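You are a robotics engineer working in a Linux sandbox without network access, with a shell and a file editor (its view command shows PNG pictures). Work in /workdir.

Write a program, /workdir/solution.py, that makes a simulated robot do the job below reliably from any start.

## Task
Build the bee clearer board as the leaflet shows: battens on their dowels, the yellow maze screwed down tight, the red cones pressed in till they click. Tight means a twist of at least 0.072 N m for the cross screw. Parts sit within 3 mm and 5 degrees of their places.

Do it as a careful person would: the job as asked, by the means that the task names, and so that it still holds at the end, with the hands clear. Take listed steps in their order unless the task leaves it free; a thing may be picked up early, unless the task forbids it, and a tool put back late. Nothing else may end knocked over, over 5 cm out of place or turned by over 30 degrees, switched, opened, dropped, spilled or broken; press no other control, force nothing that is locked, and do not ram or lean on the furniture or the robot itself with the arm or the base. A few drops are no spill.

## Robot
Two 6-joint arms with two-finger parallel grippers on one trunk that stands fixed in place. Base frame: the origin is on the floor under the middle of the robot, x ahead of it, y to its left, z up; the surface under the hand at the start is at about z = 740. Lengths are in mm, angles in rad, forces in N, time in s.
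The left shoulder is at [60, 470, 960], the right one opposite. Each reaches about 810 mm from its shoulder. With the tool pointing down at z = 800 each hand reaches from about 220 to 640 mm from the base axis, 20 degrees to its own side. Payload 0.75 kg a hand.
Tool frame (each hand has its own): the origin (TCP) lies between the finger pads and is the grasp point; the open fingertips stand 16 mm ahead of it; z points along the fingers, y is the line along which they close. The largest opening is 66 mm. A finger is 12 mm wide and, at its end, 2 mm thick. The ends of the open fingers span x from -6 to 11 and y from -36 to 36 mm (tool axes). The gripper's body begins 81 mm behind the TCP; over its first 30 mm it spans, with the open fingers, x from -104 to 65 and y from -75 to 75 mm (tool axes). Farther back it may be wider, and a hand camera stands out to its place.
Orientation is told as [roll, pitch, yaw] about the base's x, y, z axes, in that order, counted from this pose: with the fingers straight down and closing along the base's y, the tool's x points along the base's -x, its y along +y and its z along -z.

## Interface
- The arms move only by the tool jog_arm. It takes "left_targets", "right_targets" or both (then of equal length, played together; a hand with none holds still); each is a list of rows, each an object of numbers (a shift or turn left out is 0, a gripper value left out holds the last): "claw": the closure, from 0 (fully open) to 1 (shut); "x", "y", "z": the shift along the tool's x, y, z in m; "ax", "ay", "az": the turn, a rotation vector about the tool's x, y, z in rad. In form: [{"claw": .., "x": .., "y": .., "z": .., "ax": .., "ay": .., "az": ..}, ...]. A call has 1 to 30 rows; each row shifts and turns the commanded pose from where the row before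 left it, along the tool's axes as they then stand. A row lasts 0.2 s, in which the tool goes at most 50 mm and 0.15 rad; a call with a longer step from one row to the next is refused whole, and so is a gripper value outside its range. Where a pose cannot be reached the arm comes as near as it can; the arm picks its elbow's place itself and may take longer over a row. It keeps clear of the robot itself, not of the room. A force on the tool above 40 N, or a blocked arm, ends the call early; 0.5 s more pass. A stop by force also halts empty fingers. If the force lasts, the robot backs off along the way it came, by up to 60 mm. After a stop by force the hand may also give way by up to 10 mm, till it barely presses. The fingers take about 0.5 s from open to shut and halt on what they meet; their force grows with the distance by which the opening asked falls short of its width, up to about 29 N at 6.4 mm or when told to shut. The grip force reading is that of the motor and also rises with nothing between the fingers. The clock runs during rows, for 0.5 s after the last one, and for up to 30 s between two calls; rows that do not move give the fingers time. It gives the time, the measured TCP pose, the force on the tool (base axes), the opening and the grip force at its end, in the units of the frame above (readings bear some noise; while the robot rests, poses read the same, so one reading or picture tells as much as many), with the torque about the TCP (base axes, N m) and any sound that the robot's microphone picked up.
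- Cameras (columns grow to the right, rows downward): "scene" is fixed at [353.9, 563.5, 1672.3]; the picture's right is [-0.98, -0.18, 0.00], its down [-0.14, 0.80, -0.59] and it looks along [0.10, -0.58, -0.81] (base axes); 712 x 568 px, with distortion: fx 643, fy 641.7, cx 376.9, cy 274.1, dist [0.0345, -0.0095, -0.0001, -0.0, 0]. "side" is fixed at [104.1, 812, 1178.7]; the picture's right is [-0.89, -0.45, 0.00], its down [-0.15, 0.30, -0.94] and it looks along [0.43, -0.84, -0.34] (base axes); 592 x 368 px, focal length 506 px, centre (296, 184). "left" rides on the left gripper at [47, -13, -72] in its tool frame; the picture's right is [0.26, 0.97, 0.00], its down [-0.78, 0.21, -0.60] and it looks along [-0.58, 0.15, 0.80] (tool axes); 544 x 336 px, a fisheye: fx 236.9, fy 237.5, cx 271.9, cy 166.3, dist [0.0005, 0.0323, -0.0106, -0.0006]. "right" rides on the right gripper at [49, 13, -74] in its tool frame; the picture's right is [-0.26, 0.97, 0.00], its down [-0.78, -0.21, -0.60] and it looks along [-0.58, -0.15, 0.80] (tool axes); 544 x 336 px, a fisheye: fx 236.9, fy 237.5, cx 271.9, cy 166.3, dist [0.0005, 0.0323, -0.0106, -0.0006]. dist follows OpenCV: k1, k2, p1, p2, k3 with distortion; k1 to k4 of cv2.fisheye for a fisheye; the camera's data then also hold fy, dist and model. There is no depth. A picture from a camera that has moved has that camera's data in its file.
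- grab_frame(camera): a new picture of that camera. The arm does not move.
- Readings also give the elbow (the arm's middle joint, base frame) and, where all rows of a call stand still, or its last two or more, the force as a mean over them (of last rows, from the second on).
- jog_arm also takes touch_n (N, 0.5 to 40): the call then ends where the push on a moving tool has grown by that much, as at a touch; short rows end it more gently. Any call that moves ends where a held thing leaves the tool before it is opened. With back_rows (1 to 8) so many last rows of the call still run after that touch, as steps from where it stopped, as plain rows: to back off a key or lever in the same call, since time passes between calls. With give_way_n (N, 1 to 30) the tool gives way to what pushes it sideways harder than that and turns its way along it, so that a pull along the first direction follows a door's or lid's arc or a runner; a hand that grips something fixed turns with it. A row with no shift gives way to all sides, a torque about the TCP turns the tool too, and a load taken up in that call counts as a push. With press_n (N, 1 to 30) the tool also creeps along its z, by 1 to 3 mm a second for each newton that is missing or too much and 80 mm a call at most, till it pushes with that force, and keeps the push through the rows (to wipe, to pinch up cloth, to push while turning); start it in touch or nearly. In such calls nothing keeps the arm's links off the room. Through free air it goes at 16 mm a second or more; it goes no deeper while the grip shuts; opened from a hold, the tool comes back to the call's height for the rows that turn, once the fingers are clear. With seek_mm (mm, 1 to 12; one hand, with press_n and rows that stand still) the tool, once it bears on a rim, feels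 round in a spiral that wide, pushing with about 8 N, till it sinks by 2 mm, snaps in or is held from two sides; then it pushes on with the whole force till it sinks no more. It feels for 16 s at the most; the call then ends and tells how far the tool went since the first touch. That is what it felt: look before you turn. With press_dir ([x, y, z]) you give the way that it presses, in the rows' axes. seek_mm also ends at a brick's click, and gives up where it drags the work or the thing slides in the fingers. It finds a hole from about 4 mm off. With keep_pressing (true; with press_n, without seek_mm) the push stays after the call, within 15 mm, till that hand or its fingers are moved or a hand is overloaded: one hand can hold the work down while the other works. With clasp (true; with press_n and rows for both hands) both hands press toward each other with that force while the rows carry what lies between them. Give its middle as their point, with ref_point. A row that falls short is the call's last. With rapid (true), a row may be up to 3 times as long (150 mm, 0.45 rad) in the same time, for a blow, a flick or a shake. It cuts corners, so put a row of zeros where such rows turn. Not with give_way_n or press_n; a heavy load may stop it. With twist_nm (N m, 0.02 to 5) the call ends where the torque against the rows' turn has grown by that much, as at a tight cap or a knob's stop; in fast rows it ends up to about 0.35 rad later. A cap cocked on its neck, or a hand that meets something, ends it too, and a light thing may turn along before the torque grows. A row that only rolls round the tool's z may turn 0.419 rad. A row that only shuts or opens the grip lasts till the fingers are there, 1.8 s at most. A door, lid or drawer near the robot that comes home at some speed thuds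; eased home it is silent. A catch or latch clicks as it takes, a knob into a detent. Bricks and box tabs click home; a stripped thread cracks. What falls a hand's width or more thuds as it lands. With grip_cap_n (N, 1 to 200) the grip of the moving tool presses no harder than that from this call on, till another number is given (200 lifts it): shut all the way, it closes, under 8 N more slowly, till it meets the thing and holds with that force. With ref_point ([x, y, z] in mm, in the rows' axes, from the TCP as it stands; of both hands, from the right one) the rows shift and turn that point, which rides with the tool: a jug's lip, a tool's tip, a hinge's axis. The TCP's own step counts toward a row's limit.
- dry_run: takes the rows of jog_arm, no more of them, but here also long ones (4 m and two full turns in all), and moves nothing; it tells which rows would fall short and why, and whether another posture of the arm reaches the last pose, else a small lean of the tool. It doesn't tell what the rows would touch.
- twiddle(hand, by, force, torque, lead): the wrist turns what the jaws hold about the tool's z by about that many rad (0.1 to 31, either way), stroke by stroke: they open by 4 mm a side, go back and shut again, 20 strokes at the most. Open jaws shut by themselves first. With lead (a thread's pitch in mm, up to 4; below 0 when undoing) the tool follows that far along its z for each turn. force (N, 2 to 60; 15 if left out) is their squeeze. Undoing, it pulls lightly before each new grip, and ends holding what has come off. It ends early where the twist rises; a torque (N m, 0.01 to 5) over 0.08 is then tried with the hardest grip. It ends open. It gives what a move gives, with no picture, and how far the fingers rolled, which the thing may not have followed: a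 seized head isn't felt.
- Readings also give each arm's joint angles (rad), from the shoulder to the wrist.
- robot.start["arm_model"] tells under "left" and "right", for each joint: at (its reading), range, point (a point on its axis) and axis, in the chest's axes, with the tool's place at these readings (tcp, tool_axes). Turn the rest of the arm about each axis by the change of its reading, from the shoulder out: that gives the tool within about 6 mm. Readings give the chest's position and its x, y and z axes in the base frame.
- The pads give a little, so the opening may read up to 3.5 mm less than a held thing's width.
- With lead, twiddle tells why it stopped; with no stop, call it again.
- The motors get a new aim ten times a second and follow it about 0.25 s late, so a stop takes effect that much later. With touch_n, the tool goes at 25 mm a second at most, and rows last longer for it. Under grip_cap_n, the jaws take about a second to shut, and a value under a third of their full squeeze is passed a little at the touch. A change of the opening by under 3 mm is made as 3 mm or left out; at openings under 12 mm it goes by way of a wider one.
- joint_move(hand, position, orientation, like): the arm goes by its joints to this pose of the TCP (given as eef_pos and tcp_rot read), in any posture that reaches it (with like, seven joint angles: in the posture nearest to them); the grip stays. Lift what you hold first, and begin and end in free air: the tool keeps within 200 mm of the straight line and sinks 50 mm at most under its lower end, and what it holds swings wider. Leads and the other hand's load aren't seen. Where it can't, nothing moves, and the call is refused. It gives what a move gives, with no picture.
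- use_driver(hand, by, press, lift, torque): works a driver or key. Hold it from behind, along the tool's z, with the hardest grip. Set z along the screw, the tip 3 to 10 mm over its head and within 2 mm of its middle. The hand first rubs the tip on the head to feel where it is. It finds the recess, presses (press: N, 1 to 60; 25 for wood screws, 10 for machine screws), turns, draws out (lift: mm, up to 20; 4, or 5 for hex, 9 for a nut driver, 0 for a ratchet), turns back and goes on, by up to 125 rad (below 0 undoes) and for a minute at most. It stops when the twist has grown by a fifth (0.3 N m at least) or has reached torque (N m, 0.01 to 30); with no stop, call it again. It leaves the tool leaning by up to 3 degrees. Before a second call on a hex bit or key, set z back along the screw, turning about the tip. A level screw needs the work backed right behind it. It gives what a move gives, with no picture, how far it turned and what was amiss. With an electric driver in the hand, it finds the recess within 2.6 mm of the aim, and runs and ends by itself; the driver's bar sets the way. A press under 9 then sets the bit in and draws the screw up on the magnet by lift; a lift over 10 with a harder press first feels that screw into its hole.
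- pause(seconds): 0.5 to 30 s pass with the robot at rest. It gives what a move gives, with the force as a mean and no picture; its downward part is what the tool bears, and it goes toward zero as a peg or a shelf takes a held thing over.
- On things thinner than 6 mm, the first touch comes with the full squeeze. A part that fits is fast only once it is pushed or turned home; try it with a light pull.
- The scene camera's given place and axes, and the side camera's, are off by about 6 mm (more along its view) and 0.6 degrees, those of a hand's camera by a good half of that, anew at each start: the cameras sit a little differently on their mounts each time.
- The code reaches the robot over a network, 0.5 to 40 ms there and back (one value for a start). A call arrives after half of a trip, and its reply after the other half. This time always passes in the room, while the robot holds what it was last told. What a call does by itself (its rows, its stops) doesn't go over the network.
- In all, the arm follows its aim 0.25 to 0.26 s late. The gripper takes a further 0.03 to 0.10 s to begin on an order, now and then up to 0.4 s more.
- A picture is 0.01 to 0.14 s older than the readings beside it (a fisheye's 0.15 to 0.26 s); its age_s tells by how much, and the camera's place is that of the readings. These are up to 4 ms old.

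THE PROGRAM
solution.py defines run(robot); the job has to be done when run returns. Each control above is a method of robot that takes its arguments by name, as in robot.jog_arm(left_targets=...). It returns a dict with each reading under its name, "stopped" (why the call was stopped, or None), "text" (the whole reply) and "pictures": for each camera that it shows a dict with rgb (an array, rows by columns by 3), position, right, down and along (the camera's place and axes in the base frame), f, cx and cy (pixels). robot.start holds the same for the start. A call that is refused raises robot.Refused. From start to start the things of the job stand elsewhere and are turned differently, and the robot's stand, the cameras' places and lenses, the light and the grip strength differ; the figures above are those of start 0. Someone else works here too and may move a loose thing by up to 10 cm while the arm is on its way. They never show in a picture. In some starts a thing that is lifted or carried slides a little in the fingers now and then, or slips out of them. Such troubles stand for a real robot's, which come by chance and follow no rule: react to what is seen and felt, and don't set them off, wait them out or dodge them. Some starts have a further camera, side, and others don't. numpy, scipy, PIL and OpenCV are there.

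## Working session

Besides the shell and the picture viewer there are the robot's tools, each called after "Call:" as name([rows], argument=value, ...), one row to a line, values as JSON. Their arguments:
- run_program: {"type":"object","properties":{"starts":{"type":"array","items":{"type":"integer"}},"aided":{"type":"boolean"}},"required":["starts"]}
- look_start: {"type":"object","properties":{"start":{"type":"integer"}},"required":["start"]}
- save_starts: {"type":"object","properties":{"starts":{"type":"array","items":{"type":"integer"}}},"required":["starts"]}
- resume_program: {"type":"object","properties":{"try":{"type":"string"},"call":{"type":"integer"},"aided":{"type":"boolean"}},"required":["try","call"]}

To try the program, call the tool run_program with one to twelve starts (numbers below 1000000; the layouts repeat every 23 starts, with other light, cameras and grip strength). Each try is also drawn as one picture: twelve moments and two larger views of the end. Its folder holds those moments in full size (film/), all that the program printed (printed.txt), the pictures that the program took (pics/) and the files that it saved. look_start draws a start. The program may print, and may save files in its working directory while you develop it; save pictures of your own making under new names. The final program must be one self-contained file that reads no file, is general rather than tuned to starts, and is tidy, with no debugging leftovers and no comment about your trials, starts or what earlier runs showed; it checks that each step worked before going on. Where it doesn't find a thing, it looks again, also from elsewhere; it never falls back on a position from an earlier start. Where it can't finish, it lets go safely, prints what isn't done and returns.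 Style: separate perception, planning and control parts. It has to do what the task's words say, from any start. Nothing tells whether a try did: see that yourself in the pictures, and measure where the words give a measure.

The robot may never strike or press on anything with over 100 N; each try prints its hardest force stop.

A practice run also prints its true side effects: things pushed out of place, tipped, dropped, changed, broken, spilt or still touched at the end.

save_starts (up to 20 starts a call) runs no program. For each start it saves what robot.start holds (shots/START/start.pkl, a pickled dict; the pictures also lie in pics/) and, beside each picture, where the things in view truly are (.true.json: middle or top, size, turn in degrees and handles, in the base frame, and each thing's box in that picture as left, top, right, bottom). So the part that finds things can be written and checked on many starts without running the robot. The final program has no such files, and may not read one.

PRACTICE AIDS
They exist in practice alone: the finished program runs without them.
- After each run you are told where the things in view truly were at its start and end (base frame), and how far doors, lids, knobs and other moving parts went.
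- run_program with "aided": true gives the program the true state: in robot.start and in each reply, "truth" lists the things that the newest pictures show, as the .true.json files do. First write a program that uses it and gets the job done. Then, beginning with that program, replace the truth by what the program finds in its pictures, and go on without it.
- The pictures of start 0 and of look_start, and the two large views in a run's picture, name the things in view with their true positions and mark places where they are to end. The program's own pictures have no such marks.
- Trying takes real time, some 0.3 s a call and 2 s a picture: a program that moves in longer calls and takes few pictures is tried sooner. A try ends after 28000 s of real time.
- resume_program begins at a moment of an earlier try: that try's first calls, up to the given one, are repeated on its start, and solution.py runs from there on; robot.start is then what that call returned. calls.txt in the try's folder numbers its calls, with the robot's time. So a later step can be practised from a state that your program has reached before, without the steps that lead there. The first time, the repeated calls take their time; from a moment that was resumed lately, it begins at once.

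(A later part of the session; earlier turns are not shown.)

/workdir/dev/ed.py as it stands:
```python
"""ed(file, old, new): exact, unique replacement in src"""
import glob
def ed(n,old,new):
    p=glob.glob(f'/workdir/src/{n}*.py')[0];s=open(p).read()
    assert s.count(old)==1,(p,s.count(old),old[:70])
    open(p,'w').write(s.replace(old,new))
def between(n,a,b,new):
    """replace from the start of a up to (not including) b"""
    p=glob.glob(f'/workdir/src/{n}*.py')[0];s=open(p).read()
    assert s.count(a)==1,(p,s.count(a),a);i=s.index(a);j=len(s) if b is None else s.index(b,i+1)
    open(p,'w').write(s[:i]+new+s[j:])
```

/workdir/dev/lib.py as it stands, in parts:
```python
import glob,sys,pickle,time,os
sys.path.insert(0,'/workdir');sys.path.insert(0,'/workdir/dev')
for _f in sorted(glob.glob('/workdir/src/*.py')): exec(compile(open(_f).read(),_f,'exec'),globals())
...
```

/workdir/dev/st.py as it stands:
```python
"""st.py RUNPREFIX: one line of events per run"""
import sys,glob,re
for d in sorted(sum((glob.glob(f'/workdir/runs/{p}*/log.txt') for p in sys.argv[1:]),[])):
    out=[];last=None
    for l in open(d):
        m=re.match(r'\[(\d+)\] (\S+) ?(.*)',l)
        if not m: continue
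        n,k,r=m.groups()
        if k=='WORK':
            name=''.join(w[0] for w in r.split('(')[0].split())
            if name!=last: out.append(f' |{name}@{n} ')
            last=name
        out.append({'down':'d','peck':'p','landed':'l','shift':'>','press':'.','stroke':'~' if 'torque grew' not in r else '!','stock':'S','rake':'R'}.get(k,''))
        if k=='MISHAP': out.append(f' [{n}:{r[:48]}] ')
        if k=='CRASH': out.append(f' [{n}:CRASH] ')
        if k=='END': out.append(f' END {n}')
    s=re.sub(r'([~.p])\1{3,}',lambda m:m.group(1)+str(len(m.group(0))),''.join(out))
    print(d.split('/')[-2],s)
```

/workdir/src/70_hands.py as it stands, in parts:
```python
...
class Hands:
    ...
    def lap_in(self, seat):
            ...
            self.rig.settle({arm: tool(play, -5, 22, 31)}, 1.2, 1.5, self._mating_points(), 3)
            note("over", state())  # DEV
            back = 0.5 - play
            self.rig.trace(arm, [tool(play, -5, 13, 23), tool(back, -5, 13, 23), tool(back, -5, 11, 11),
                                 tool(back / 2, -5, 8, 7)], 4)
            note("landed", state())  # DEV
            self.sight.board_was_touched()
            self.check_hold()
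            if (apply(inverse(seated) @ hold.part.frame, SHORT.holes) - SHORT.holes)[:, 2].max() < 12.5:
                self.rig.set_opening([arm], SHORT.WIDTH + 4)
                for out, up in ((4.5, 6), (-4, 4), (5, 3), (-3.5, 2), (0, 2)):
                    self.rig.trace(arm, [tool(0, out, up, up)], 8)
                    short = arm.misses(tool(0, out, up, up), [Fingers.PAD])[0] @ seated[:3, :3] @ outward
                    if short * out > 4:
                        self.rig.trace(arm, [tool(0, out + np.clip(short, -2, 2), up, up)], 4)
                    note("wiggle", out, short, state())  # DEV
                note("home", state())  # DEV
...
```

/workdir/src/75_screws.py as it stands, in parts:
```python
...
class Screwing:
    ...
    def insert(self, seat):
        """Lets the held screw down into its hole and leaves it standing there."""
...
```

```bash
cd /workdir && python - <<'E'
import sys
sys.path.insert(0,'/workdir/dev')
from ed import *
ed('70','[:, 2].max() < 12.5:','[:, 2].max() < 11.2:')
E
cat src/80_survey.py; cat src/75_screws.py
```

```text
# ======================================================================================
# Control: looking over the table
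# ======================================================================================

Shot = collections.namedtuple("Shot", "view arm q shows_board")


class Survey:
    """Finds the board and everything round it, and calibrates the arms on the way."""

    # Stations: a point of the board as it first lay (x mirrored for the right arm), distance and turn.
    CLOSE = [(230, 20, 330, 0), (150, 0, 290, 0), (120, 30, 190, 0), (200, -20, 200, -0.7), (240, 70, 220, 1.2)]
    WIDE = [(150, 220, 280, 0.4), (400, 240, 280, 0), (370, 100, 270, 0), (370, -90, 270, 0)]
    OVER_THE_TABLE = [(400, 200, 930), (440, 130, 890), (430, 270, 900)]
    SHIFTS = [(0, 0), (-25, 20), (-50, -50), (-10, 45), (-5, -30)]

    def __init__(self, hands):
        self.hands, self.rig, self.room, self.sight = hands, hands.rig, hands.room, hands.sight
        self.board, self.first_place, self.rounds = hands.board, None, 0
        self.places = []                    # of loose things, till they are found again
        self.distrust_calibration()

    @property
    def assembly_begun(self):
        return any(thing.seat is not None for thing in self.room.things)

    def distrust_calibration(self):
        """Makes the next look round measure the cameras and the arms afresh."""
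        self.mounted, self.calibrated = [], False

    def look_round(self):
        """Brings the room up to date. Looks again from elsewhere while a part is missing."""
        for arm in self.rig.arms.values():
            if arm not in self.mounted:
                self._find_mount(arm)
            self.hands.park(arm)
        if not self.calibrated:
            self.sight.forget()
            self._find_board()
            if not self.assembly_begun:
                self.first_place = self.board.frame
        for _ in range(2):
            shift, self.rounds = self.SHIFTS[self.rounds % len(self.SHIFTS)], self.rounds + 1
            shots = [shot for arm in self.rig.arms.values() for shot in self._shots(arm, shift)]
            for view, arm, q, _ in shots:
                view.camera = arm.model.tool(q) @ arm.model.mount
            chart = Chart([shot.view for shot in shots])
            if not self.calibrated:
                self.room.front, self.room.right = find_table_edges(chart)
                self.calibrated = True
            if self._take_stock(chart):
                break

    def _find_mount(self, arm):
        """Finds how a hand's camera sits on it; the dark fingers show best against the table's middle."""
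        self.hands.make_room_for([arm])
        found = []
        for x, y, z in self.OVER_THE_TABLE:
            self.hands.travel(arm, pose((x, y * np.sign(arm.shoulder[1]), z), DOWN), Fingers.WIDEST)
            picture = self.rig.picture(arm.hand)
            found.append(find_camera_mount(picture, told_tool_pose(self.rig.reply, arm.hand), arm.opening))
            if found[-1][1].support > 0.94:
                break
        note("mount", [(m[:3, 3], fit.support) for m, fit in found])  # DEV
        arm.model.mount = max(found, key=lambda pair: pair[1].support)[0]
        self.mounted.append(arm)

    def _distant_views(self):
        """Views of the whole table with their cameras' doubt: the fixed cameras first, then the hands."""
        for camera in self.rig.fixed_cameras:
            picture = self.rig.picture(camera)
            yield View(picture, told_camera_pose(picture)), spread(6, 8, 0.011, 0.011)
        for arm, x in itertools.product(self.rig.arms.values(), (520, 440)):
            tool = looking_at(arm, np.array([x, 0.3 * arm.shoulder[1] - 60, TABLE]), 340)
            if tool is not None:
                self.hands.travel(arm, tool, Fingers.WIDEST)
                view = self.rig.look(arm)
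                self.hands.park(arm)
                yield view, spread(8, 8, 0.05, 0.05)

    def _find_board(self):
        for view, doubt in self._distant_views():
            frame = find_board(view, self.sight.assembly, doubt, self.board.local)
            if frame is not None:
                self.board.frame = frame
                self.sight.calibration.board_may_have_moved(15, 0.02)
                if self.board not in self.room.things:
                    self.room.things.append(self.board)
                return
        raise Mishap("the board is not to be seen")

    def _shot(self, arm, point, distance, turn):
        """Looks at a point, or somewhat to its left where the wall is in the way, if the arm can."""
        tools = [looking_at(arm, point + (0, aside, 0), distance, turn) for aside in (0, 25, 50)]
        tool = next((tool for tool in tools if tool is not None and arm.model.joints_for(tool) is not None
                     and self.room.hand_gap(tool, Fingers.WIDEST) > 5), None)
        if tool is None:
            return None
        self.hands.travel(arm, tool, Fingers.WIDEST)
        view = self.rig.look(arm)
        try:
            self.sight.board_in(arm, view)
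        except Mishap:
            return Shot(view, arm, arm.q, False)
        return Shot(view, arm, arm.q, True)

    def _shots(self, arm, shift):
        """One arm's views from its stations."""
        side = np.sign(arm.shoulder[1])
        stations = [(self.board.frame, self.CLOSE[:1] if self.calibrated else self.CLOSE),
                    (self.first_place, self.CLOSE[1:2] * self.calibrated + self.WIDE)]
        shots = [self._shot(arm, apply(frame, (side * (x + shift[0]), y + shift[1], 0)), distance, turn)
                 for frame, own in stations for x, y, distance, turn in own]
        shots = [shot for shot in shots if shot is not None]
        self.hands.park(arm)
        if sum(shot.shows_board for shot in shots) < (1 if self.calibrated else 4):
            self._find_board()
            raise Mishap(f"the {arm.hand} hand did not see the board")
        return shots

    def _take_stock(self, chart):
        """Finds all that is not fixed anew. Tells whether all parts are there."""
        room, complete = self.room, True
        blocks = room.of(BLOCK)
        self.places += [(thing.shape, thing.frame[:3, 3]) for thing in room.things if thing.seat is None]
        room.things[:] = [thing for thing in room.things if thing.seat is not None
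                          or thing in [self.board] + blocks or thing.carrier in blocks]
        for shape in (LONG, SHORT, MAZE, CONE, BLOCK):
            wanted = max(sum(slot.shape is shape for slot in SLOTS), 1) - len(room.of(shape))
            places = [place for own, place in self.places if own is shape]
            frames = find_parts(chart, shape, wanted, room, self.board, places) if wanted else []
            complete &= len(frames) == wanted
            for part in [Part(shape, frame) for frame in frames]:
                room.things.append(part)
                if resting_height(part.frame[:3, 3], self.board) > TABLE:
                    part.ride(self.board)
                for at in ScrewBlock.SCREWS if shape is BLOCK else ():
                    room.things.append(Part(SCREW, pose(at), part))
        room.things += find_lumps(chart, room)
        note("stock", chart, room)  # DEV
        self.places = [] if complete else self.places
        return complete


# ======================================================================================
# Control: setting and tightening screws
# ======================================================================================

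class Screwing:
    """Sets screws into the maze and turns them home between the fingertips."""

    LONG_STROKE, SHORT_STROKE, LAST_STROKE, ROW_ROLL = 5.0, 2.4, 1.2, 0.4
    SEATING_TWIST, ASIDE = 0.04, 2.0

    def __init__(self, hands):
        self.hands, self.rig, self.sight = hands, hands.rig, hands.sight
        self.seated = self.proud = None     # of the screw that is being worked on

    def insert(self, seat):
        """Lets the held screw down into its hole and leaves it standing there."""
        hold, (arm,) = self.hands.hold, self.hands.hold.arms
        self.seated = self.hands.board.frame @ seat
        # The shiny tip shows by its colour against the plain yellow between the maze's holes.
        sight = (self._tip_at(0)[arm] @ arm.model.mount)[:3, 3] - self.seated[:3, 3]
        aside = 5 * EZ + 10 * sight * (1, 1, 0) / sight[2] - 13.5 * np.sign(seat[0, 3]) * self.hands.board.frame[:3, 0]
        self.hands.carry(shifted(self.seated, aside + (Screw.LENGTH + 12) * EZ))
        for attempt in range(24):
            if attempt % 3 == 0:
                if self._measure(seat, aside) or attempt:
                    self._touch_off(seat)
                self.rig.glide(self._tip_at(6 * EZ))
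            mouth = self._tip_at(0)
            self.hands.peck(mouth, attempt)
            if self.hands.height_over(mouth) < -1.8:
                for depth in (6, 9):
                    self.rig.glide(all_raised(mouth, -depth), free=False)
                    note("down", self.hands.height_over(mouth), arm.force)  # DEV
                self.hands.check_hold()
                if self.hands.height_over(mouth) < -5:
                    note("in", self.rig.look(arm))  # DEV
                    self.hands.release()
                    hold.part.seat, hold.part.local = seat, raised(seat, Screw.STANDING)
                    return
            self.hands.rise([arm], 5 - self.hands.height_over(mouth))
            self.hands.check_hold()
        raise Mishap("the screw does not go into its hole")

    def _tip_at(self, offset):
        """The tool's pose that has the held screw upright, its tip so far from the hole's mouth."""
        return self.hands.hold.tools(shifted(self.seated, offset + Screw.LENGTH * EZ))

    def _measure(self, seat, aside):
        """Sees the held screw over the maze and sets it upright there. Tells whether it had slid in the fingers."""
        hold, (arm,) = self.hands.hold, self.hands.hold.arms
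        first = hold.part.local
        for _ in range(3):
            self.rig.glide(self._tip_at(aside))
            self.rig.settle(self._tip_at(aside), 2.0, 2.0, tries=3)
            view = self.rig.look(arm)
            with contextlib.suppress(Mishap):
                self.seated = self.sight.screw_seat(arm, view, seat)
            self.sight.held(arm, view, hold)
            if tilt_of(hold.part.frame) < 0.12:
                break
        return norm(hold.part.local[:3, 3] - first[:3, 3]) > 1.5

    def _touch_off(self, seat):
        """Measures the held screw with its tip set lightly on the maze."""
        hold, (arm,) = self.hands.hold, self.hands.hold.arms
        gap = apply(hold.part.frame, -Screw.LENGTH * EZ)[2] - self.seated[2, 3]
        self.rig.swing({arm: arm.pressing(arm.joints_for(raised(arm.tool, -gap - 2)), -3 * EZ)}, 0.1, free=False)
        self.hands.check_hold()
        view = self.rig.look(arm)
        with contextlib.suppress(Mishap):
            self.seated = self.sight.screw_seat(arm, view, seat)
            note("touch", apply(hold.part.frame, -Screw.LENGTH * EZ)[2] - self.seated[2, 3], arm.force)  # DEV
            self.sight.held_on_its_tip(arm, view, hold, self.seated[2, 3])
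        self.hands.rise([arm], 6)

    def drive(self, screw):
        """Turns a standing screw down till it bears, and then tight."""
        arm = min(self.rig.arms.values(), key=lambda arm: upright_strain([arm], [screw.frame[:3, 3]])[0])
        self.hands.make_room_for([arm])
        self.seated, self.proud = self.hands.board.frame @ screw.seat, screw.local[2, 3] - screw.seat[2, 3]
        self.hands.travel(arm, self._over(arm, 30, self.LONG_STROKE), 32)
        # A rubbing finger twists the hand too, so a twist counts only where the thread has run its length.
        for count in range(30):
            stroke = self.LONG_STROKE if self.proud > 0.9 else self.SHORT_STROKE
            self._grip(arm, screw, max(self.proud - 1, 0.4), stroke, 0.0, look=count % 3 == 0)
            turned, bears = self._turn(arm, stroke, 0.0, twist_nm=self.SEATING_TWIST)
            self.proud -= turned / (2 * np.pi) * Screw.PITCH
            screw.local = raised(screw.seat, max(self.proud, 0))
            if self.proud < (0.2 if bears else -0.7):
                break
        else:
            raise Mishap("the screw does not come down")
        # The pads hold more twist in a quick stroke than in a slow one.
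        self.proud, tightened = 0.0, 0.0
        for count in range(14):
            self._grip(arm, screw, 0.4, self.LAST_STROKE, self.ASIDE, look=count % 2 == 0)
            tightened += self._turn(arm, self.LAST_STROKE, self.ASIDE)[0]
            if tightened > 6.5 * self.LAST_STROKE:
                return self.hands.rise([arm], self.hands.HOVER)
        raise Mishap("the fingers keep slipping off the screw")

    def _over(self, arm, height, stroke, aside=0.0):
        """The tool's pose before a stroke, with the head so far aside along the pads."""
        axes = tool_axes(heading_of(self.seated[:3, 3] - arm.shoulder) + stroke / 2)
        return pose(self.seated[:3, 3] + (Fingers.TIP + height) * EZ - aside * axes[:, 0], axes)

    def _look(self, arm, screw, stroke):
        """Sees where the screw is, and how far it has still to go."""
        self.rig.glide({arm: raised(arm.tool, self.seated[2, 3] + Fingers.TIP + 15 - arm.tool[2, 3])}, opening=32)
        self.rig.swing({arm: arm.joints_for(self._over(arm, 15, stroke))})
        view = self.rig.look(arm)
        self.seated = self.sight.screw_seat(arm, view, screw.seat)
        seen = self.sight.standing_proud(view, screw, self.seated, max(self.proud, 0))
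        note("proud", seen, self.proud)  # DEV
        if seen > self.proud + 1.3 and self.proud != 0:
            self.proud = (self.proud + seen) / 2
        self.rig.glide({arm: self._over(arm, max(self.proud, 0) + 3, stroke)}, opening=18)

    def _grip(self, arm, screw, height, stroke, aside, look):
        """Shuts the fingertips on the head, with the wrist wound back for a stroke."""
        for attempt in range(4):
            if look or attempt:
                self._look(arm, screw, stroke)
            start = self._over(arm, height - 0.4 * attempt, stroke, aside)
            turn_back = arm.joints_for(start)[5] - arm.q[5]
            if abs(turn_back) > 0.3:
                self._roll(arm, turn_back, 0.0)
            self.rig.glide({arm: start}, free=False)
            self.rig.settle({arm: start}, 0.9, 0.7, tries=3)
            note("grip", twist_between(arm.tool, start)[:3])  # DEV
            with contextlib.suppress(Mishap):
                return self.hands.shut_on([arm], SCREW)
            self.rig.set_opening([arm], 18)
        raise Mishap("the fingers do not get hold of the screw's head")

    def _turn(self, arm, angle, aside, **options):
        """Turns the gripped head and lets go of it. Tells how far, and whether the twist ended the stroke."""
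        start = arm.q[5]
        stopped = self._roll(arm, angle, aside, **options)
        turned = arm.q[5] - start if arm.opening > Screw.GRIPPED[0] else 0.0
        note("stroke", turned, arm.opening, (stopped or "")[:70])  # DEV
        self.rig.set_opening([arm], 18)
        return turned, "torque grew" in (stopped or "")

    def _roll(self, arm, angle, aside, **options):
        """Rolls the tool quickly round a line that runs so far aside of its own axis."""
        pivot = arm.kinematics.forward(arm.aim) @ pose(aside * EX)
        angles = np.linspace(0, angle, int(np.ceil(abs(angle) / self.ROW_ROLL - 1e-6)) + 1)[1:]
        aims = [arm.kinematics.postures(pivot @ pose(axes=rot_z(a)) @ pose(-aside * EX))[0] for a in angles]
        return self.rig.send({arm: aims}, **options)
```

Call:
resume_program(try="runs/067_start137", call=208)

```text
start 137: the program ran to its end; ended at 513 s after 82 calls; force stops 0; side effects: none; picture: runs/069_start137/film.png
truly, at the start (base frame, mm): clearer board middle [571.0, -150.0, 753.0], turned -89.0 degrees; long batten middle [360.0, -132.0, 749.0], turned -91.0 degrees; short batten middle [653.0, 334.0, 749.0], turned -167.0 degrees; long batten middle [416.0, -82.0, 749.0], turned -93.0 degrees; short batten middle [704.0, 208.0, 749.0], turned -22.0 degrees; escape maze middle [537.0, -474.0, 745.0], turned 9.0 degrees; escape cone middle [360.0, 281.0, 752.0], turned 153.0 degrees; escape cone middle [455.0, 251.0, 752.0], turned 107.0 degrees; escape cone middle [432.0, -588.0, 752.0], turned 143.0 degrees; escape cone middle [346.0, -512.0, 752.0], turned 168.0 degrees; stubby screwdriver middle [601.0, -549.0, 756.0], turned 0.0 degrees; leaflet middle [848.0, -201.0, 873.0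], turned -96.0 degrees
truly, at the end (base frame, mm): clearer board middle [390.0, -103.0, 753.0], turned -88.0 degrees; long batten middle [485.0, -100.0, 758.0], turned -88.0 degrees; short batten middle [398.0, -352.0, 758.0], turned 2.0 degrees; long batten middle [295.0, -106.0, 758.0], turned -88.0 degrees; short batten middle [382.0, 147.0, 758.0], turned 2.0 degrees; escape maze middle [537.0, -474.0, 745.0], turned 9.0 degrees; escape cone middle [360.0, 281.0, 752.0], turned 153.0 degrees; escape cone middle [455.0, 251.0, 752.0], turned 107.0 degrees; escape cone middle [432.0, -588.0, 752.0], turned 143.0 degrees; escape cone middle [346.0, -512.0, 752.0], turned 168.0 degrees; scrap tray middle [545.0, 450.0, 751.0], turned -90.0 degrees; roof board middle [505.0, 685.0, 845.0], turned -30.0 degrees; nest board middle [505.0, 685.0, 829.0], turned -30.0 degrees; nest board middle [505.0, 685.0, 814.0], turned -30.0 degrees; stubby screwdriver middle [601.0, -549.0, 756.0], turned 0.0 degrees; moldy nest board middle [505.0, 685.0, 799.0], turned -30.0 degrees
stopped
```

```bash
cd /workdir; cut -c1-200 runs/069_start137/log.txt | grep -v travel | head -70
```

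```text
[208] CK t=356 cpu=2 wall=0
[208] WORK left short batten (396.4 136.6 748.7)
[208] fit left 0.00 10.09
[210] short batten #1 0.90 95 w0.89 (11.0 3.0 1.8 -3.1 -11.3 23.2)
[213] reached (0.2 -0.6 0.3 -3.1 -1.3 0.1)
[214] shut 19.00 24.80
[217] short batten #2 0.99 74 w0.94 (-1.8 0.1 1.5 -34.8 -29.8 0.4)
[217] board #3 1.00 76 w0.99 (-0.2 0.4 0.1 -0.5 -1.1 3.1)
[219] over (3.7 -4.2 21.8 3.5 -4.9 30.9) (-0.1 1.0 -1.3)
[220] landed (-2.0 -6.7 11.4 -2.0 -7.8 11.1) (-4.1 3.2 6.3)
[223] short batten #4 1.00 68 w0.95 (-2.2 -0.1 0.4 -18.3 58.2 -10.2)
[223] board #5 1.00 73 w0.98 (-0.3 -0.1 0.3 -0.8 -1.1 -1.8)
[226] over (7.4 -4.1 21.2 7.1 -4.6 31.0) (0.5 -0.2 -1.0)
[227] landed (-3.6 -5.6 7.9 -3.6 -4.9 7.6) (-2.8 2.1 1.4)
[230] wiggle 4.50 1.97 (-0.8 3.9 7.3 -0.8 3.2 7.6) (3.7 -5.4 -2.7)
[232] wiggle -4 -2.86 (0.6 -2.8 3.4 0.6 -0.7 2.6) (-4.2 6.2 1.6)
[234] wiggle 5 2.32 (-0.4 3.9 4.0 -0.4 2.9 4.6) (3.0 -5.3 -3.0)
[236] wiggle -3.50 -1.78 (-0.2 -2.7 2.0 -0.2 -0.4 1.0) (-3.2 6.2 2.0)
[237] wiggle 0 1.16 (-0.1 -1.2 1.8 -0.1 -1.1 1.5) (3.2 -4.0 -3.0)
[237] home (-0.1 -1.2 1.8 -0.1 -1.1 1.5) (3.2 -4.0 -3.0)
[241] board #6 1.00 185 w0.99 (-4.6 -0.2 -0.6 -0.7 -1.2 22.5)
[241] short batten #7 1.00 116 w0.94 (0.2 0.0 -0.1 3.3 1.7 0.2)
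[241] sits short batten (0.2 0.0)
[243] board #8 0.94 262 w0.92 (-0.3 0.3 0.6 0.2 -0.2 1.3)
[243] short batten #9 0.96 40 w0.87 (1.0 0.0 -0.2 1.4 5.7 0.6)
[243] sits short batten (1.1)
[244] CK t=418 cpu=4 wall=80
[244] WORK right short batten (658.0 332.9 739.4)
[244] shift short batten left 4.33 (422.0 -55.0 749.0) 0.00
[246] short batten #10 1.00 98 w0.95 (-2.7 -2.6 0.1 -0.5 2.1 -1.5)
[250] reached (0.8 0.4 -0.5 2.0 -2.7 -2.5)
[251] shut 18.90 24.60
[254] short batten #11 0.73 46 w0.43 (0.3 -1.1 0.5 -5.2 -9.2 -2.1)
[254] short batten #12 0.76 51 w0.40 (2.1 -7.7 -0.4 1.1 7.3 0.2)
[256] put (1.2 0.9 0.7 4.4 -4.4 0.6)
[258] CK t=451 cpu=12 wall=115
[258] WORK right short batten (422.0 -55.0 749.0)
[258] fit right 0.31 0.00
[261] short batten #13 1.00 122 w0.95 (1.0 1.8 -0.9 0.4 -2.1 3.5)
[266] reached (-0.6 0.2 -0.3 1.0 2.3 1.2)
[267] shut 18.90 24.50
[271] short batten #14 1.00 60 w0.00 (0.0 -0.3 0.7 8.1 -3.4 -3.4)
[271] board #15 0.99 106 w0.97 (0.6 -0.2 0.3 -0.4 0.6 -1.1)
[273] over (3.2 -4.5 23.1 3.0 -5.6 31.8) (2.5 1.5 -2.9)
[274] landed (0.1 -4.0 9.0 0.1 -5.0 10.2) (-1.3 -0.9 2.3)
[277] wiggle 4.50 2.00 (2.6 3.6 7.7 2.6 1.3 10.1) (1.2 1.8 1.5)
[279] wiggle -4 -1.49 (2.3 -2.9 5.7 2.3 -2.5 6.9) (-0.8 -2.6 2.0)
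[281] wiggle 5 2.23 (2.1 3.9 3.6 2.1 1.3 5.3) (1.4 3.1 0.7)
[282] wiggle -3.50 -0.86 (2.1 -2.1 3.2 2.1 -3.3 5.2) (-3.7 -2.9 1.6)
[283] wiggle 0 1.19 (1.9 -0.7 2.9 1.9 -1.8 4.8) (1.2 1.6 0.7)
[283] home (1.9 -0.7 2.9 1.9 -1.8 4.8) (1.2 1.6 0.7)
[287] board #16 0.99 246 w0.98 (-0.4 0.5 0.8 2.3 2.3 -1.6)
[287] short batten #17 0.97 134 w0.87 (-0.3 -0.0 0.4 -31.0 2.0 1.4)
[287] sits short batten (0.4 0.3)
[289] board #18 0.98 199 w0.93 (0.7 0.1 0.1 0.4 -1.3 -2.1)
[289] short batten #19 0.93 49 w0.90 (-0.1 -0.0 0.1 0.4 2.9 1.7)
[289] sits short batten (0.2)
[290] CK t=513 cpu=15 wall=178
[290] END t=513 cpu=15 wall=178
```

```bash
cd /workdir && sed -n 211,361p src/20_shapes.py
```

```text
    def __init__(self, head_tone):
        self.head_tone = head_tone

    def edges(self, eye):
        edges = turned_silhouette(self.SECTIONS, eye, STEEL, 0.8)
        edges[edges[:, 0, 2] > -0.01, 3] = self.head_tone
        return edges


class ScrewBlock:
    """The block that the screws stand in. Origin in the middle of its underside."""

    name = "screw block"
    HALF, HEIGHT = (42.0, 13.0), 12.0
    SCREWS = [np.array([x, 0, 20.0]) for x in (22.0, -22.0)]
    SCREW_BLOCKS = np.array([[at - (4, 4, 8), at + (4, 4, 4)] for at in SCREWS])
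    blocks = np.array([[(-42, -13, 0), (42, 13, HEIGHT)]])

    def edges(self, eye):
        edges = np.concatenate([wall(a, b, 0, self.HEIGHT, eye, BROWN, 2.5) for a, b in sides(rectangle(*self.HALF))])
        return edges[~blocked(eye, edges[:, 0], self.SCREW_BLOCKS, 1.0)]


class Fingers:
    """The two fingers in the tool's axes; a finger's y counts from its pad."""

    TIP, PAD_MIDDLE, WIDEST = 16.0, 2.7, 66.0
    PAD = np.array([PAD_MIDDLE, 0, 10])
    LINES = [((8.68, 3.03, 14), (18.42, 23.3, -34), (1, 0.5, 0.3), 1.8),
             ((-3.26, 0.53, 11), (-23.31, 5.99, -45), (-1, -0.3, 0.3), 2.0),
             ((2, 0, 16), (7.5, 0, 16), (0, -0.3, 1), 0.7)]
    # Convex pieces, each between two rectangles (z, least x, most x, least y, most y).
    PIECES = [((16, -2.5, 8.4, 0, 2.4), (-38, -21, 19.3, 4, 25)),
              ((-38, -21, 20, 4, 25), (-48, -25, 27, 5, 27)),
              ((-48, -25, 27, 5, 27), (-58, -25, 27, 5, 26)),
              ((-58, -25, 24, 5, 26), (-80, -25, 23, 5, 25))]

    def __init__(self, opening):
        self.opening = opening

    def _on_both(self, points):
        points = np.asarray(points, float) + (0, self.opening / 2, 0)
        return [points, points * (1, -1, 1)]

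    def edges(self, eye):
        return np.concatenate([
            line(*ends, np.multiply(outward, (1, side, 1)), DARK, step)
            for start, end, outward, step in self.LINES
            for ends, side in zip(self._on_both([start, end]), (1, -1))])

    def hulls(self, layers=5):
        """Points that span each convex piece of each finger."""
        return [hull for low, high in self.PIECES for hull in self._on_both(
            [(x, y, z) for z, x0, x1, y0, y1 in np.linspace(low, high, layers)
             for x in np.linspace(x0, x1, 3) for y in (y0, y1)])]


BOARD, MAZE, CONE, SCREW, BLOCK = Board(), Maze(), Cone(), Screw(STEEL), ScrewBlock()
HELD_SCREW = Screw(SHADED_STEEL)
LONG = Batten("long batten", 520.0, laps_below=True)
SHORT = Batten("short batten", 210.0, laps_below=False)


Slot = collections.namedtuple("Slot", "name shape seats")       # seats: alike poses in the board's axes
SLOTS = (
    [Slot(f"{side} long batten", LONG, [pose((0, y, 0))])
     for side, y in (("near", Board.DOWEL[1]), ("far", -Board.DOWEL[1]))]
    + [Slot(f"{side} short batten", SHORT, [flat_pose(x, 0, 0, yaw) for yaw in deg([90, -90])])
       for side, x in (("left", Board.DOWEL[0]), ("right", -Board.DOWEL[0]))]
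    + [Slot("maze", MAZE, [flat_pose(0, 0, 0, yaw) for yaw in circle(2)])]
    + [Slot(f"{side} screw", SCREW, [flat_pose(x, 0, Maze.HEIGHT, yaw) for yaw in circle(24)])
       for side, x in (("left", Board.INSERT), ("right", -Board.INSERT))]
    + [Slot(f"cone {number + 1}", CONE, [flat_pose(x, y, 0, yaw) for yaw in circle(12)])
       for number, (x, y) in enumerate(Board.CONE_HOLES)])


class Lump:
    """Something that is only to be kept clear of."""

    name = "obstacle"

    def __init__(self, *blocks):
        self.blocks = np.array(blocks, float)


class Part:
    """A thing and where it is thought to be. It may ride on a carrier: the board or a hand."""

    def __init__(self, shape, local, carrier=None):
        self.shape, self.local, self.carrier = shape, local, carrier
        self.seat = None                    # its place on the board, once it is fitted there

    @property
    def frame(self):
        return self.local if self.carrier is None else self.carrier.frame @ self.local

    @frame.setter
    def frame(self, frame):
        self.local = frame if self.carrier is None else inverse(self.carrier.frame) @ frame

    def ride(self, carrier):
        frame, self.carrier = self.frame, carrier
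        self.frame = frame


def hidden(eye, points, parts):
    """Which points the parts hide from the eye, or touch. The board blurs only those on its rim."""
    result = np.zeros(len(points), bool)
    for part in parts:
        to_local = inverse(part.frame)
        local = apply(to_local, points)
        result |= blocked(apply(to_local, eye), local, part.shape.blocks, -0.9 if part.shape is BOARD else 0.9)
        if part.shape is BOARD:
            result |= (np.abs(local[:, 2]) < 4) & (np.abs((np.abs(local[:, :2]) - Board.HALF).max(1)) < 3)
    return result


class Assembly:
    """The board with the parts that are fitted to it, as one shape."""

    def __init__(self, fitted):
        self.pieces = [Part(BOARD, pose())] + [Part(part.shape, part.local) for part in fitted]

    def edges(self, eye):
        visible = []
        for piece in self.pieces:
            if piece.shape not in (CONE, SCREW):
                edges = moved_edges(piece.frame, piece.shape.edges(apply(inverse(piece.frame), eye)))
                others = [other for other in self.pieces if other is not piece]
                visible.append(edges[~hidden(eye, edges[:, 0], others)])
        return np.concatenate(visible)


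def squared_up(shape, frame):
    """Of the poses that look alike, a long batten's with its x to the left and a tilted cone's with its y level."""
    if shape is LONG and frame[1, 0] < 0:
        return frame @ pose(axes=rot_z(np.pi))
    if shape is not CONE or tilt_of(frame) < 0.15:
        return frame
    return pose(frame[:3, 3], rot_z(heading_of(frame[:3, 2])) @ rot_y(tilt_of(frame)))


def lying_cone(point, heading):
    """A cone that lies with its band over a point of a level face, the tip towards heading."""
    axes = rot_z(heading) @ rot_y(Cone.LYING_TILT)
    return pose(point + Cone.LYING_HEIGHT * EZ - 10 * axes[:, 2] * (1, 1, 0), axes)


def is_lying(frame):
    return tilt_of(frame) > 0.6
```

```bash
cd /workdir && python dev/st.py 064 066 067 | cut -c1-420; grep -h "slipped\|left the tool" runs/06[1-7]*/log.txt | cut -c1-120
```

```text
064_start100 S |nlb@45 pd>> |flb@128 pd |lsb@164 l |rsb@188 >l |m@231 pdpdpdpdpdpd |rs@301 pdd |ls@326 pdd~8!~15!~6 |c2@615 >>>pd.. |c1@684 >pd.. |c3@727 > |c4@746 >pd.. |c3@788 >pdpd. END 845
064_start101 S |nlb@45 pd>> |flb@130 pd |lsb@165 l |rsb@186 >l |m@220 pd |rs@246 pdd |ls@267 pdd~9!~14!~6 |c1@547 > |c2@563 >pd.. |c1@598 > |c3@610 > |c4@627 >pdpdpd.. |c1@689 >pd.. |c3@727 >> [747:the cone is not seen where it was] S>pd.. END 825
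064_start102 S |nlb@49 pd>> |flb@131 pd |lsb@167 l |rsb@187 >l |m@224 RSpd |rs@282 pdd |ls@308 pdd~9!~14!~6 |c1@594 pd.. |c2@620 >>pdpd.. |c3@682 > |c4@706 >pd.. |c3@739 >>pd.. END 799
064_start108 S |nlb@46 pd> |flb@114 pdpd |lsb@158 l |rsb@181 >l |m@219 RSpd |rs@281 pdd |ls@308 p4dd~8!~14!~6 |c3@581 > |c4@599 >pd... |c1@636 >>pd.. |c2@687 >>pdpd.. |c3@745 >>pd... END 816
064_start113 S |nlb@46 pd> |flb@114 pd |lsb@148 l |rsb@175 >l |m@208 pdpdpd |rs@253 ppdd |ls@287 pdd~9!~15!~6 |c1@575 > |c2@594 pdpd.. |c3@629 >> |c4@660 pd.. |c1@679 >pd.. |c3@719 >pd.. END 770
064_start92 S |nlb@45 pd> |flb@109 pd |lsb@146 l |rsb@168 >l |m@208 pd |rs@234 pdd |ls@257 p4dd~5!~14!~6 |c1@518 > |c2@534 pd.. |c3@559 > |c4@573 pd.. |c3@597 >>pd.4 |c1@652 >>pd.. END 712
064_start93 S |nlb@45 pd>>> |flb@140 pd |lsb@170 l |rsb@190 > [192:the short batten is not seen where it was] S>l |m@264 pd |rs@287 pdd |ls@310 pdd~9!~15!~6 |c1@588 > |c2@602 >pd.. |c3@636 >> |c4@665 pd.. |c1@691 > |c3@705 >>pd.. |c1@760 >pd.. END 803
064_start96 S |nlb@49 pd>> |flb@134 pd |lsb@170 l |rsb@193 >l |m@228 pd |rs@250 pdd |ls@279 p6dd~8!~14!~6 |c3@583 > |c4@597 pd.. |c2@617 >pdpd... |c3@667 >>pd. |c1@722 >pd.. END 768
064_start97 S |nlb@45 pd> |flb@111 pd |lsb@146 l |rsb@170 >l |m@210 pd |rs@234 pppdd |ls@269 pdd~8!~14!~6 |c2@543 >>pdpdpd.. |c1@614 >pdpdpd.. |c3@679 >> |c4@710 pd.. |c3@734 >pd... END 785
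064_start98 S |nlb@45 pdpd> [98:the short batten is not seen where it was] S>> [168:stopped in row 4 (right hand): the force on the ] S |flb@218 pd |lsb@253 l |rsb@278 >l |m@312 pd |rs@338 pdd |ls@358 pdd~4!~!~12!~6 |c4@582 >pd. |c1@616 >>pd.. |c2@669 >>pdpd.. |c3@729 >>pd. END 794
066_start117 S |nlb@46 pd>>> |flb@146 pdpd |lsb@192 l |rsb@215 >l |m@254 pd |rs@279 pdd |ls@306 p4dd~8!~16!~7 |c1@631 pd.. |c2@655 >>pd.. |c3@708 > |c4@723 pd.. |c3@749 >>pdpd... END 821
066_start118 S |nlb@45 pd> |flb@112 pdpdpd |lsb@171 l |rsb@192 >l |m@227 pdpdpd |rs@271 ppdd |ls@310 pdd~8!~11!!!~!~11 |c2@624 >pd.. |c3@665 >> |c4@698 pdpdpdpdpd.. |c1@747 >pd.. |c3@788 >>pd... END 844
066_start121 S |nlb@46 pd>> |flb@129 pd |lsb@165 l |rsb@187 >l |m@224 pd |rs@249 pdd |ls@268 pdd~5!~~!~15!~7 |c1@550 >>pd.. |c3@599 >pd.. |c2@635 >>pdpd... |c4@702 >>pd.. END 768
066_start122 S |nlb@46  [53:stopped in row 4 (right hand): the force on the ] S [94:stopped in row 3 (right hand): the force on the ] S [133:stopped in row 4 (right hand): the force on the ] S [172:stopped in row 4 (right hand): the force on the ] S [211:stopped in row 4 (right hand): the force on the ]  END 215
066_start126 S |nlb@45 pd> |flb@118 pdpd |lsb@165 l |rsb@189 >l |m@225 pd |rs@250 ppdd |ls@279 pdd~8!~13!~!~7 |c4@561 >pdpd.. |c2@611 >pdpd.. |c3@663 >>pd... |c1@721 >pd.. END 763
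066_start127 S |nlb@45 pd>> [115:the board is out of reach] S [147:the board is out of reach] S [175:the board is out of reach] S [203:the board is out of reach] S [231:the board is out of reach]  END 233
066_start128 S |nlb@45 pd>> |flb@127 pdpdpdpd |lsb@195 l |rsb@216 >l |m@253 pd |rs@275 pdd |ls@301 pppdd~8!~15!~7 |c3@592 >> |c4@618 pd.4 |c3@640 > |c2@657 >>pd.. |c3@706 pd... |c1@728 >>pd.7pd.7pd.6pd.7pd.6pd.7pdpd.7pdpd.7pd.7pd [948:the cone does not go onto its seat] Spd... END 1013
066_start129 S |nlb@46 pd> |flb@112 pd |lsb@149 l |rsb@170 >l |m@204 pd |rs@230 pdd |ls@250 pdd~8!~12!~~~!~7 |c3@537 > |c4@550 pd.. |c1@576 >>pd.. |c2@629 >>pd.. |c3@682 >>pd. END 742
066_start130 S |nlb@45 pd>> |flb@135  [138:the long batten is not seen where it was] Spd |lsb@205 l |rsb@226 >l |m@261 pd |rs@290 ppdd |ls@321 p10dd~6!~!~15!~7 |c1@684 > |c2@701 >pdpd.. |c1@751 >pd.. |c3@789 > |c4@806 pdpd.. |c3@839 >>pd... END 905
066_start132 S |nlb@45 pd>> |flb@131 pd |lsb@162 l |rsb@183 >l |m@226 pd |rs@250 pdd |ls@275 p4dd~9!~16!~7 |c2@607 > |c3@625 > |c4@643 >pd.. |c2@674 >>>pdpd.. |c3@763 >>pd... |c1@820 pd... END 851
067_start122 S |nlb@47 pd> |flb@116 pd |lsb@155 l |rsb@179 >l |m@219 pd |rs@247 pppdd |ls@284 pppdd~8!~16!~7 |c3@587 >> |c4@614 pd.. |c2@638 >>pd... |c3@693 >>pd.4 |c1@747 >>pd.4 END 807
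067_start127 S |nlb@46 pd>> |flb@131 pd |lsb@169 l |rsb@190 > [198:stopped in row 4 (left hand): the held thing lef] S>l |m@264  [274:stopped in row 25 (right hand): the held thing l] Spdpdpd |rs@352 pdd |ls@380 pdd~8!!!!~15!~7 |c2@679 >pd... |c3@717 >>pd.. |c4@774 >>pd.. |c1@830 >pd... END 877
067_start133 SS [72:no long batten is to be found] S [122:stopped in row 10 (right hand): the force on the] SS [177:no long batten is to be found] SS [231:no long batten is to be found]  [275:stopped in row 10 (right hand): the force on the]  END 277
067_start134 S |nlb@50 pd> |flb@115 pd |lsb@148 l [171:the short batten does not sit on its seat] SSllll [269:the short batten does not go between the long on] Sl |rsb@322 > [331:stopped in row 4 (left hand): the held thing lef] S>l |m@400 pd |rs@425 ppdd |ls@451 p7dd~9!~16!~7 |c1@804 >>pd.. |c3@853 >> |c4@886 pd... |c2@910 >pdpd.. |c3@958 >>pd.4 END 1022
067_start135 S |nlb@50 pd>>>> |flb@162 pdpdpd |lsb@218 l |rsb@241 >l |m@281 pd |rs@306 p8dd |ls@388 p4dd~9!~15!~7 |c2@716 pdpdpdpdpd.. |c3@771 > |c4@786 pd.. |c1@810 >>pd.. |c3@857 >>pd.. END 923
067_start136 S |nlb@46 pd> |flb@119 pdpd |lsb@170 l |rsb@192 >ll |m@236 pdpd |rs@270 pdd |ls@293 pdd~4!!~4!~15!~7 |c1@598 > |c2@619 pd.. |c3@643 >> |c4@677 pd.. |c1@701 >pd.. |c3@737 >pdpd... END 802
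067_start137 S |nlb@46 pdpd> |flb@119 pd |lsb@154 l [179:the short batten does not sit on its seat] Sl [231:the short batten does not sit on its seat] S [275:the short batten is not seen where it was]  [299:stopped in row 25 (right hand): the force on the] SSllll [407:the short batten does not go between the long on]  END 417
067_start138 S |nlb@46 pd> |flb@113 pd |lsb@146 l |rsb@169 >l |m@206 pd |rs@232 pdd |ls@256 ppdd~7!!!!~!!!!!!~16!!~7 |c1@632 > |c2@650 pd.. |c3@675 > |c4@690 pd.. |c1@712 >>pd... |c3@764 >>pd... END 823
067_start139 S |nlb@46 pd>>> |flb@141 pd |lsb@176 l |rsb@199 >l |m@235 pd |rs@260 ppdd |ls@289 pdd~7!!!!!!!!!~15!~7 |c1@617 > |c2@633 >pd.. |c3@671 >>pd.. |c1@729 >> |c4@760 >>pd.4 |c1@820 pd.. END 849
067_start140 S |nlb@46 pd>>> |flb@143 pd |lsb@178 l |rsb@200 >l |m@237  [245:stopped in row 24 (right hand): the held thing l] Spdpdpdpdpdpdpdpdpdpd |rs@395 p4dd |ls@442 pddp6dd~8!~16!~7 |c1@800 pd.. |c2@825 >>pd... |c4@889 >pd.. |c3@929 >>pd... END 991
[524] stroke 1.72 0.00 stopped in row 5 (right hand): the held thing left the tool; the comma
[532] stroke 0.84 0.00 stopped in row 3 (right hand): the held thing left the tool; the comma
[368] stroke 2.27 0.00 stopped in row 6 (right hand): the held thing left the tool; the comma
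[375] stroke 0.79 0.00 stopped in row 3 (right hand): the held thing left the tool; the comma
[523] stroke 0.76 0.00 stopped in row 3 (right hand): the held thing left the tool; the comma
[556] stroke 0.83 0.00 stopped in row 3 (right hand): the held thing left the tool; the comma
[414] stroke 0.81 0.00 stopped in row 3 (right hand): the held thing left the tool; the comma
[446] stroke 0.00 0.00 stopped in row 3 (left hand): the held thing left the tool; the comman
[400] stroke 0.00 0.00 stopped in row 6 (left hand): the held thing left the tool; the comman
[198] MISHAP stopped in row 4 (left hand): the held thing left the tool; the commanded pose is now the measured one
[274] MISHAP stopped in row 25 (right hand): the held thing left the tool; the commanded pose is now the measured one
[331] MISHAP stopped in row 4 (left hand): the held thing left the tool; the commanded pose is now the measured one
[384] stroke 0.00 0.00 stopped in row 5 (right hand): the held thing left the tool; the comma
[563] stroke 0.00 0.00 stopped in row 5 (right hand): the held thing left the tool; the comma
[245] MISHAP stopped in row 24 (right hand): the held thing left the tool; the commanded pose is now the measured one
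[635] stroke 0.00 0.00 stopped in row 3 (left hand): the held thing left the tool; the comman
```

Call:
save_starts(starts=[141,142,143,144,145,146,147,148,149,150,151,152,153,154,155,156,157,158,159,160])

```text
shots/141: start.pkl, pics/000_scene.true.json, pics/000_right.true.json, pics/000_left.true.json, pics/000_side.true.json
shots/142: start.pkl, pics/000_scene.true.json, pics/000_right.true.json, pics/000_left.true.json, pics/000_side.true.json
shots/143: start.pkl, pics/000_scene.true.json, pics/000_right.true.json, pics/000_left.true.json, pics/000_side.true.json
shots/144: start.pkl, pics/000_scene.true.json, pics/000_right.true.json, pics/000_left.true.json, pics/000_side.true.json
shots/145: start.pkl, pics/000_scene.true.json, pics/000_right.true.json, pics/000_left.true.json, pics/000_side.true.json
shots/146: start.pkl, pics/000_scene.true.json, pics/000_right.true.json, pics/000_left.true.json, pics/000_side.true.json
shots/147: start.pkl, pics/000_scene.true.json, pics/000_right.true.json, pics/000_left.true.json, pics/000_side.true.json
shots/148: start.pkl, pics/000_scene.true.json, pics/000_right.true.json, pics/000_left.true.json, pics/000_side.true.json
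shots/149: start.pkl, pics/000_scene.true.json, pics/000_right.true.json, pics/000_left.true.json, pics/000_side.true.json
shots/150: start.pkl, pics/000_scene.true.json, pics/000_right.true.json, pics/000_left.true.json, pics/000_side.true.json
shots/151: start.pkl, pics/000_scene.true.json, pics/000_right.true.json, pics/000_left.true.json, pics/000_side.true.json
shots/152: start.pkl, pics/000_scene.true.json, pics/000_right.true.json, pics/000_left.true.json, pics/000_side.true.json
shots/153: start.pkl, pics/000_scene.true.json, pics/000_right.true.json, pics/000_left.true.json, pics/000_side.true.json
shots/154: start.pkl, pics/000_scene.true.json, pics/000_right.true.json, pics/000_left.true.json, pics/000_side.true.json
shots/155: start.pkl, pics/000_scene.true.json, pics/000_right.true.json, pics/000_left.true.json, pics/000_side.true.json
shots/156: start.pkl, pics/000_scene.true.json, pics/000_right.true.json, pics/000_left.true.json, pics/000_side.true.json
shots/157: start.pkl, pics/000_scene.true.json, pics/000_right.true.json, pics/000_left.true.json, pics/000_side.true.json
shots/158: start.pkl, pics/000_scene.true.json, pics/000_right.true.json, pics/000_left.true.json, pics/000_side.true.json
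shots/159: start.pkl, pics/000_scene.true.json, pics/000_right.true.json, pics/000_left.true.json, pics/000_side.true.json
shots/160: start.pkl, pics/000_scene.true.json, pics/000_right.true.json, pics/000_left.true.json, pics/000_side.true.json
```

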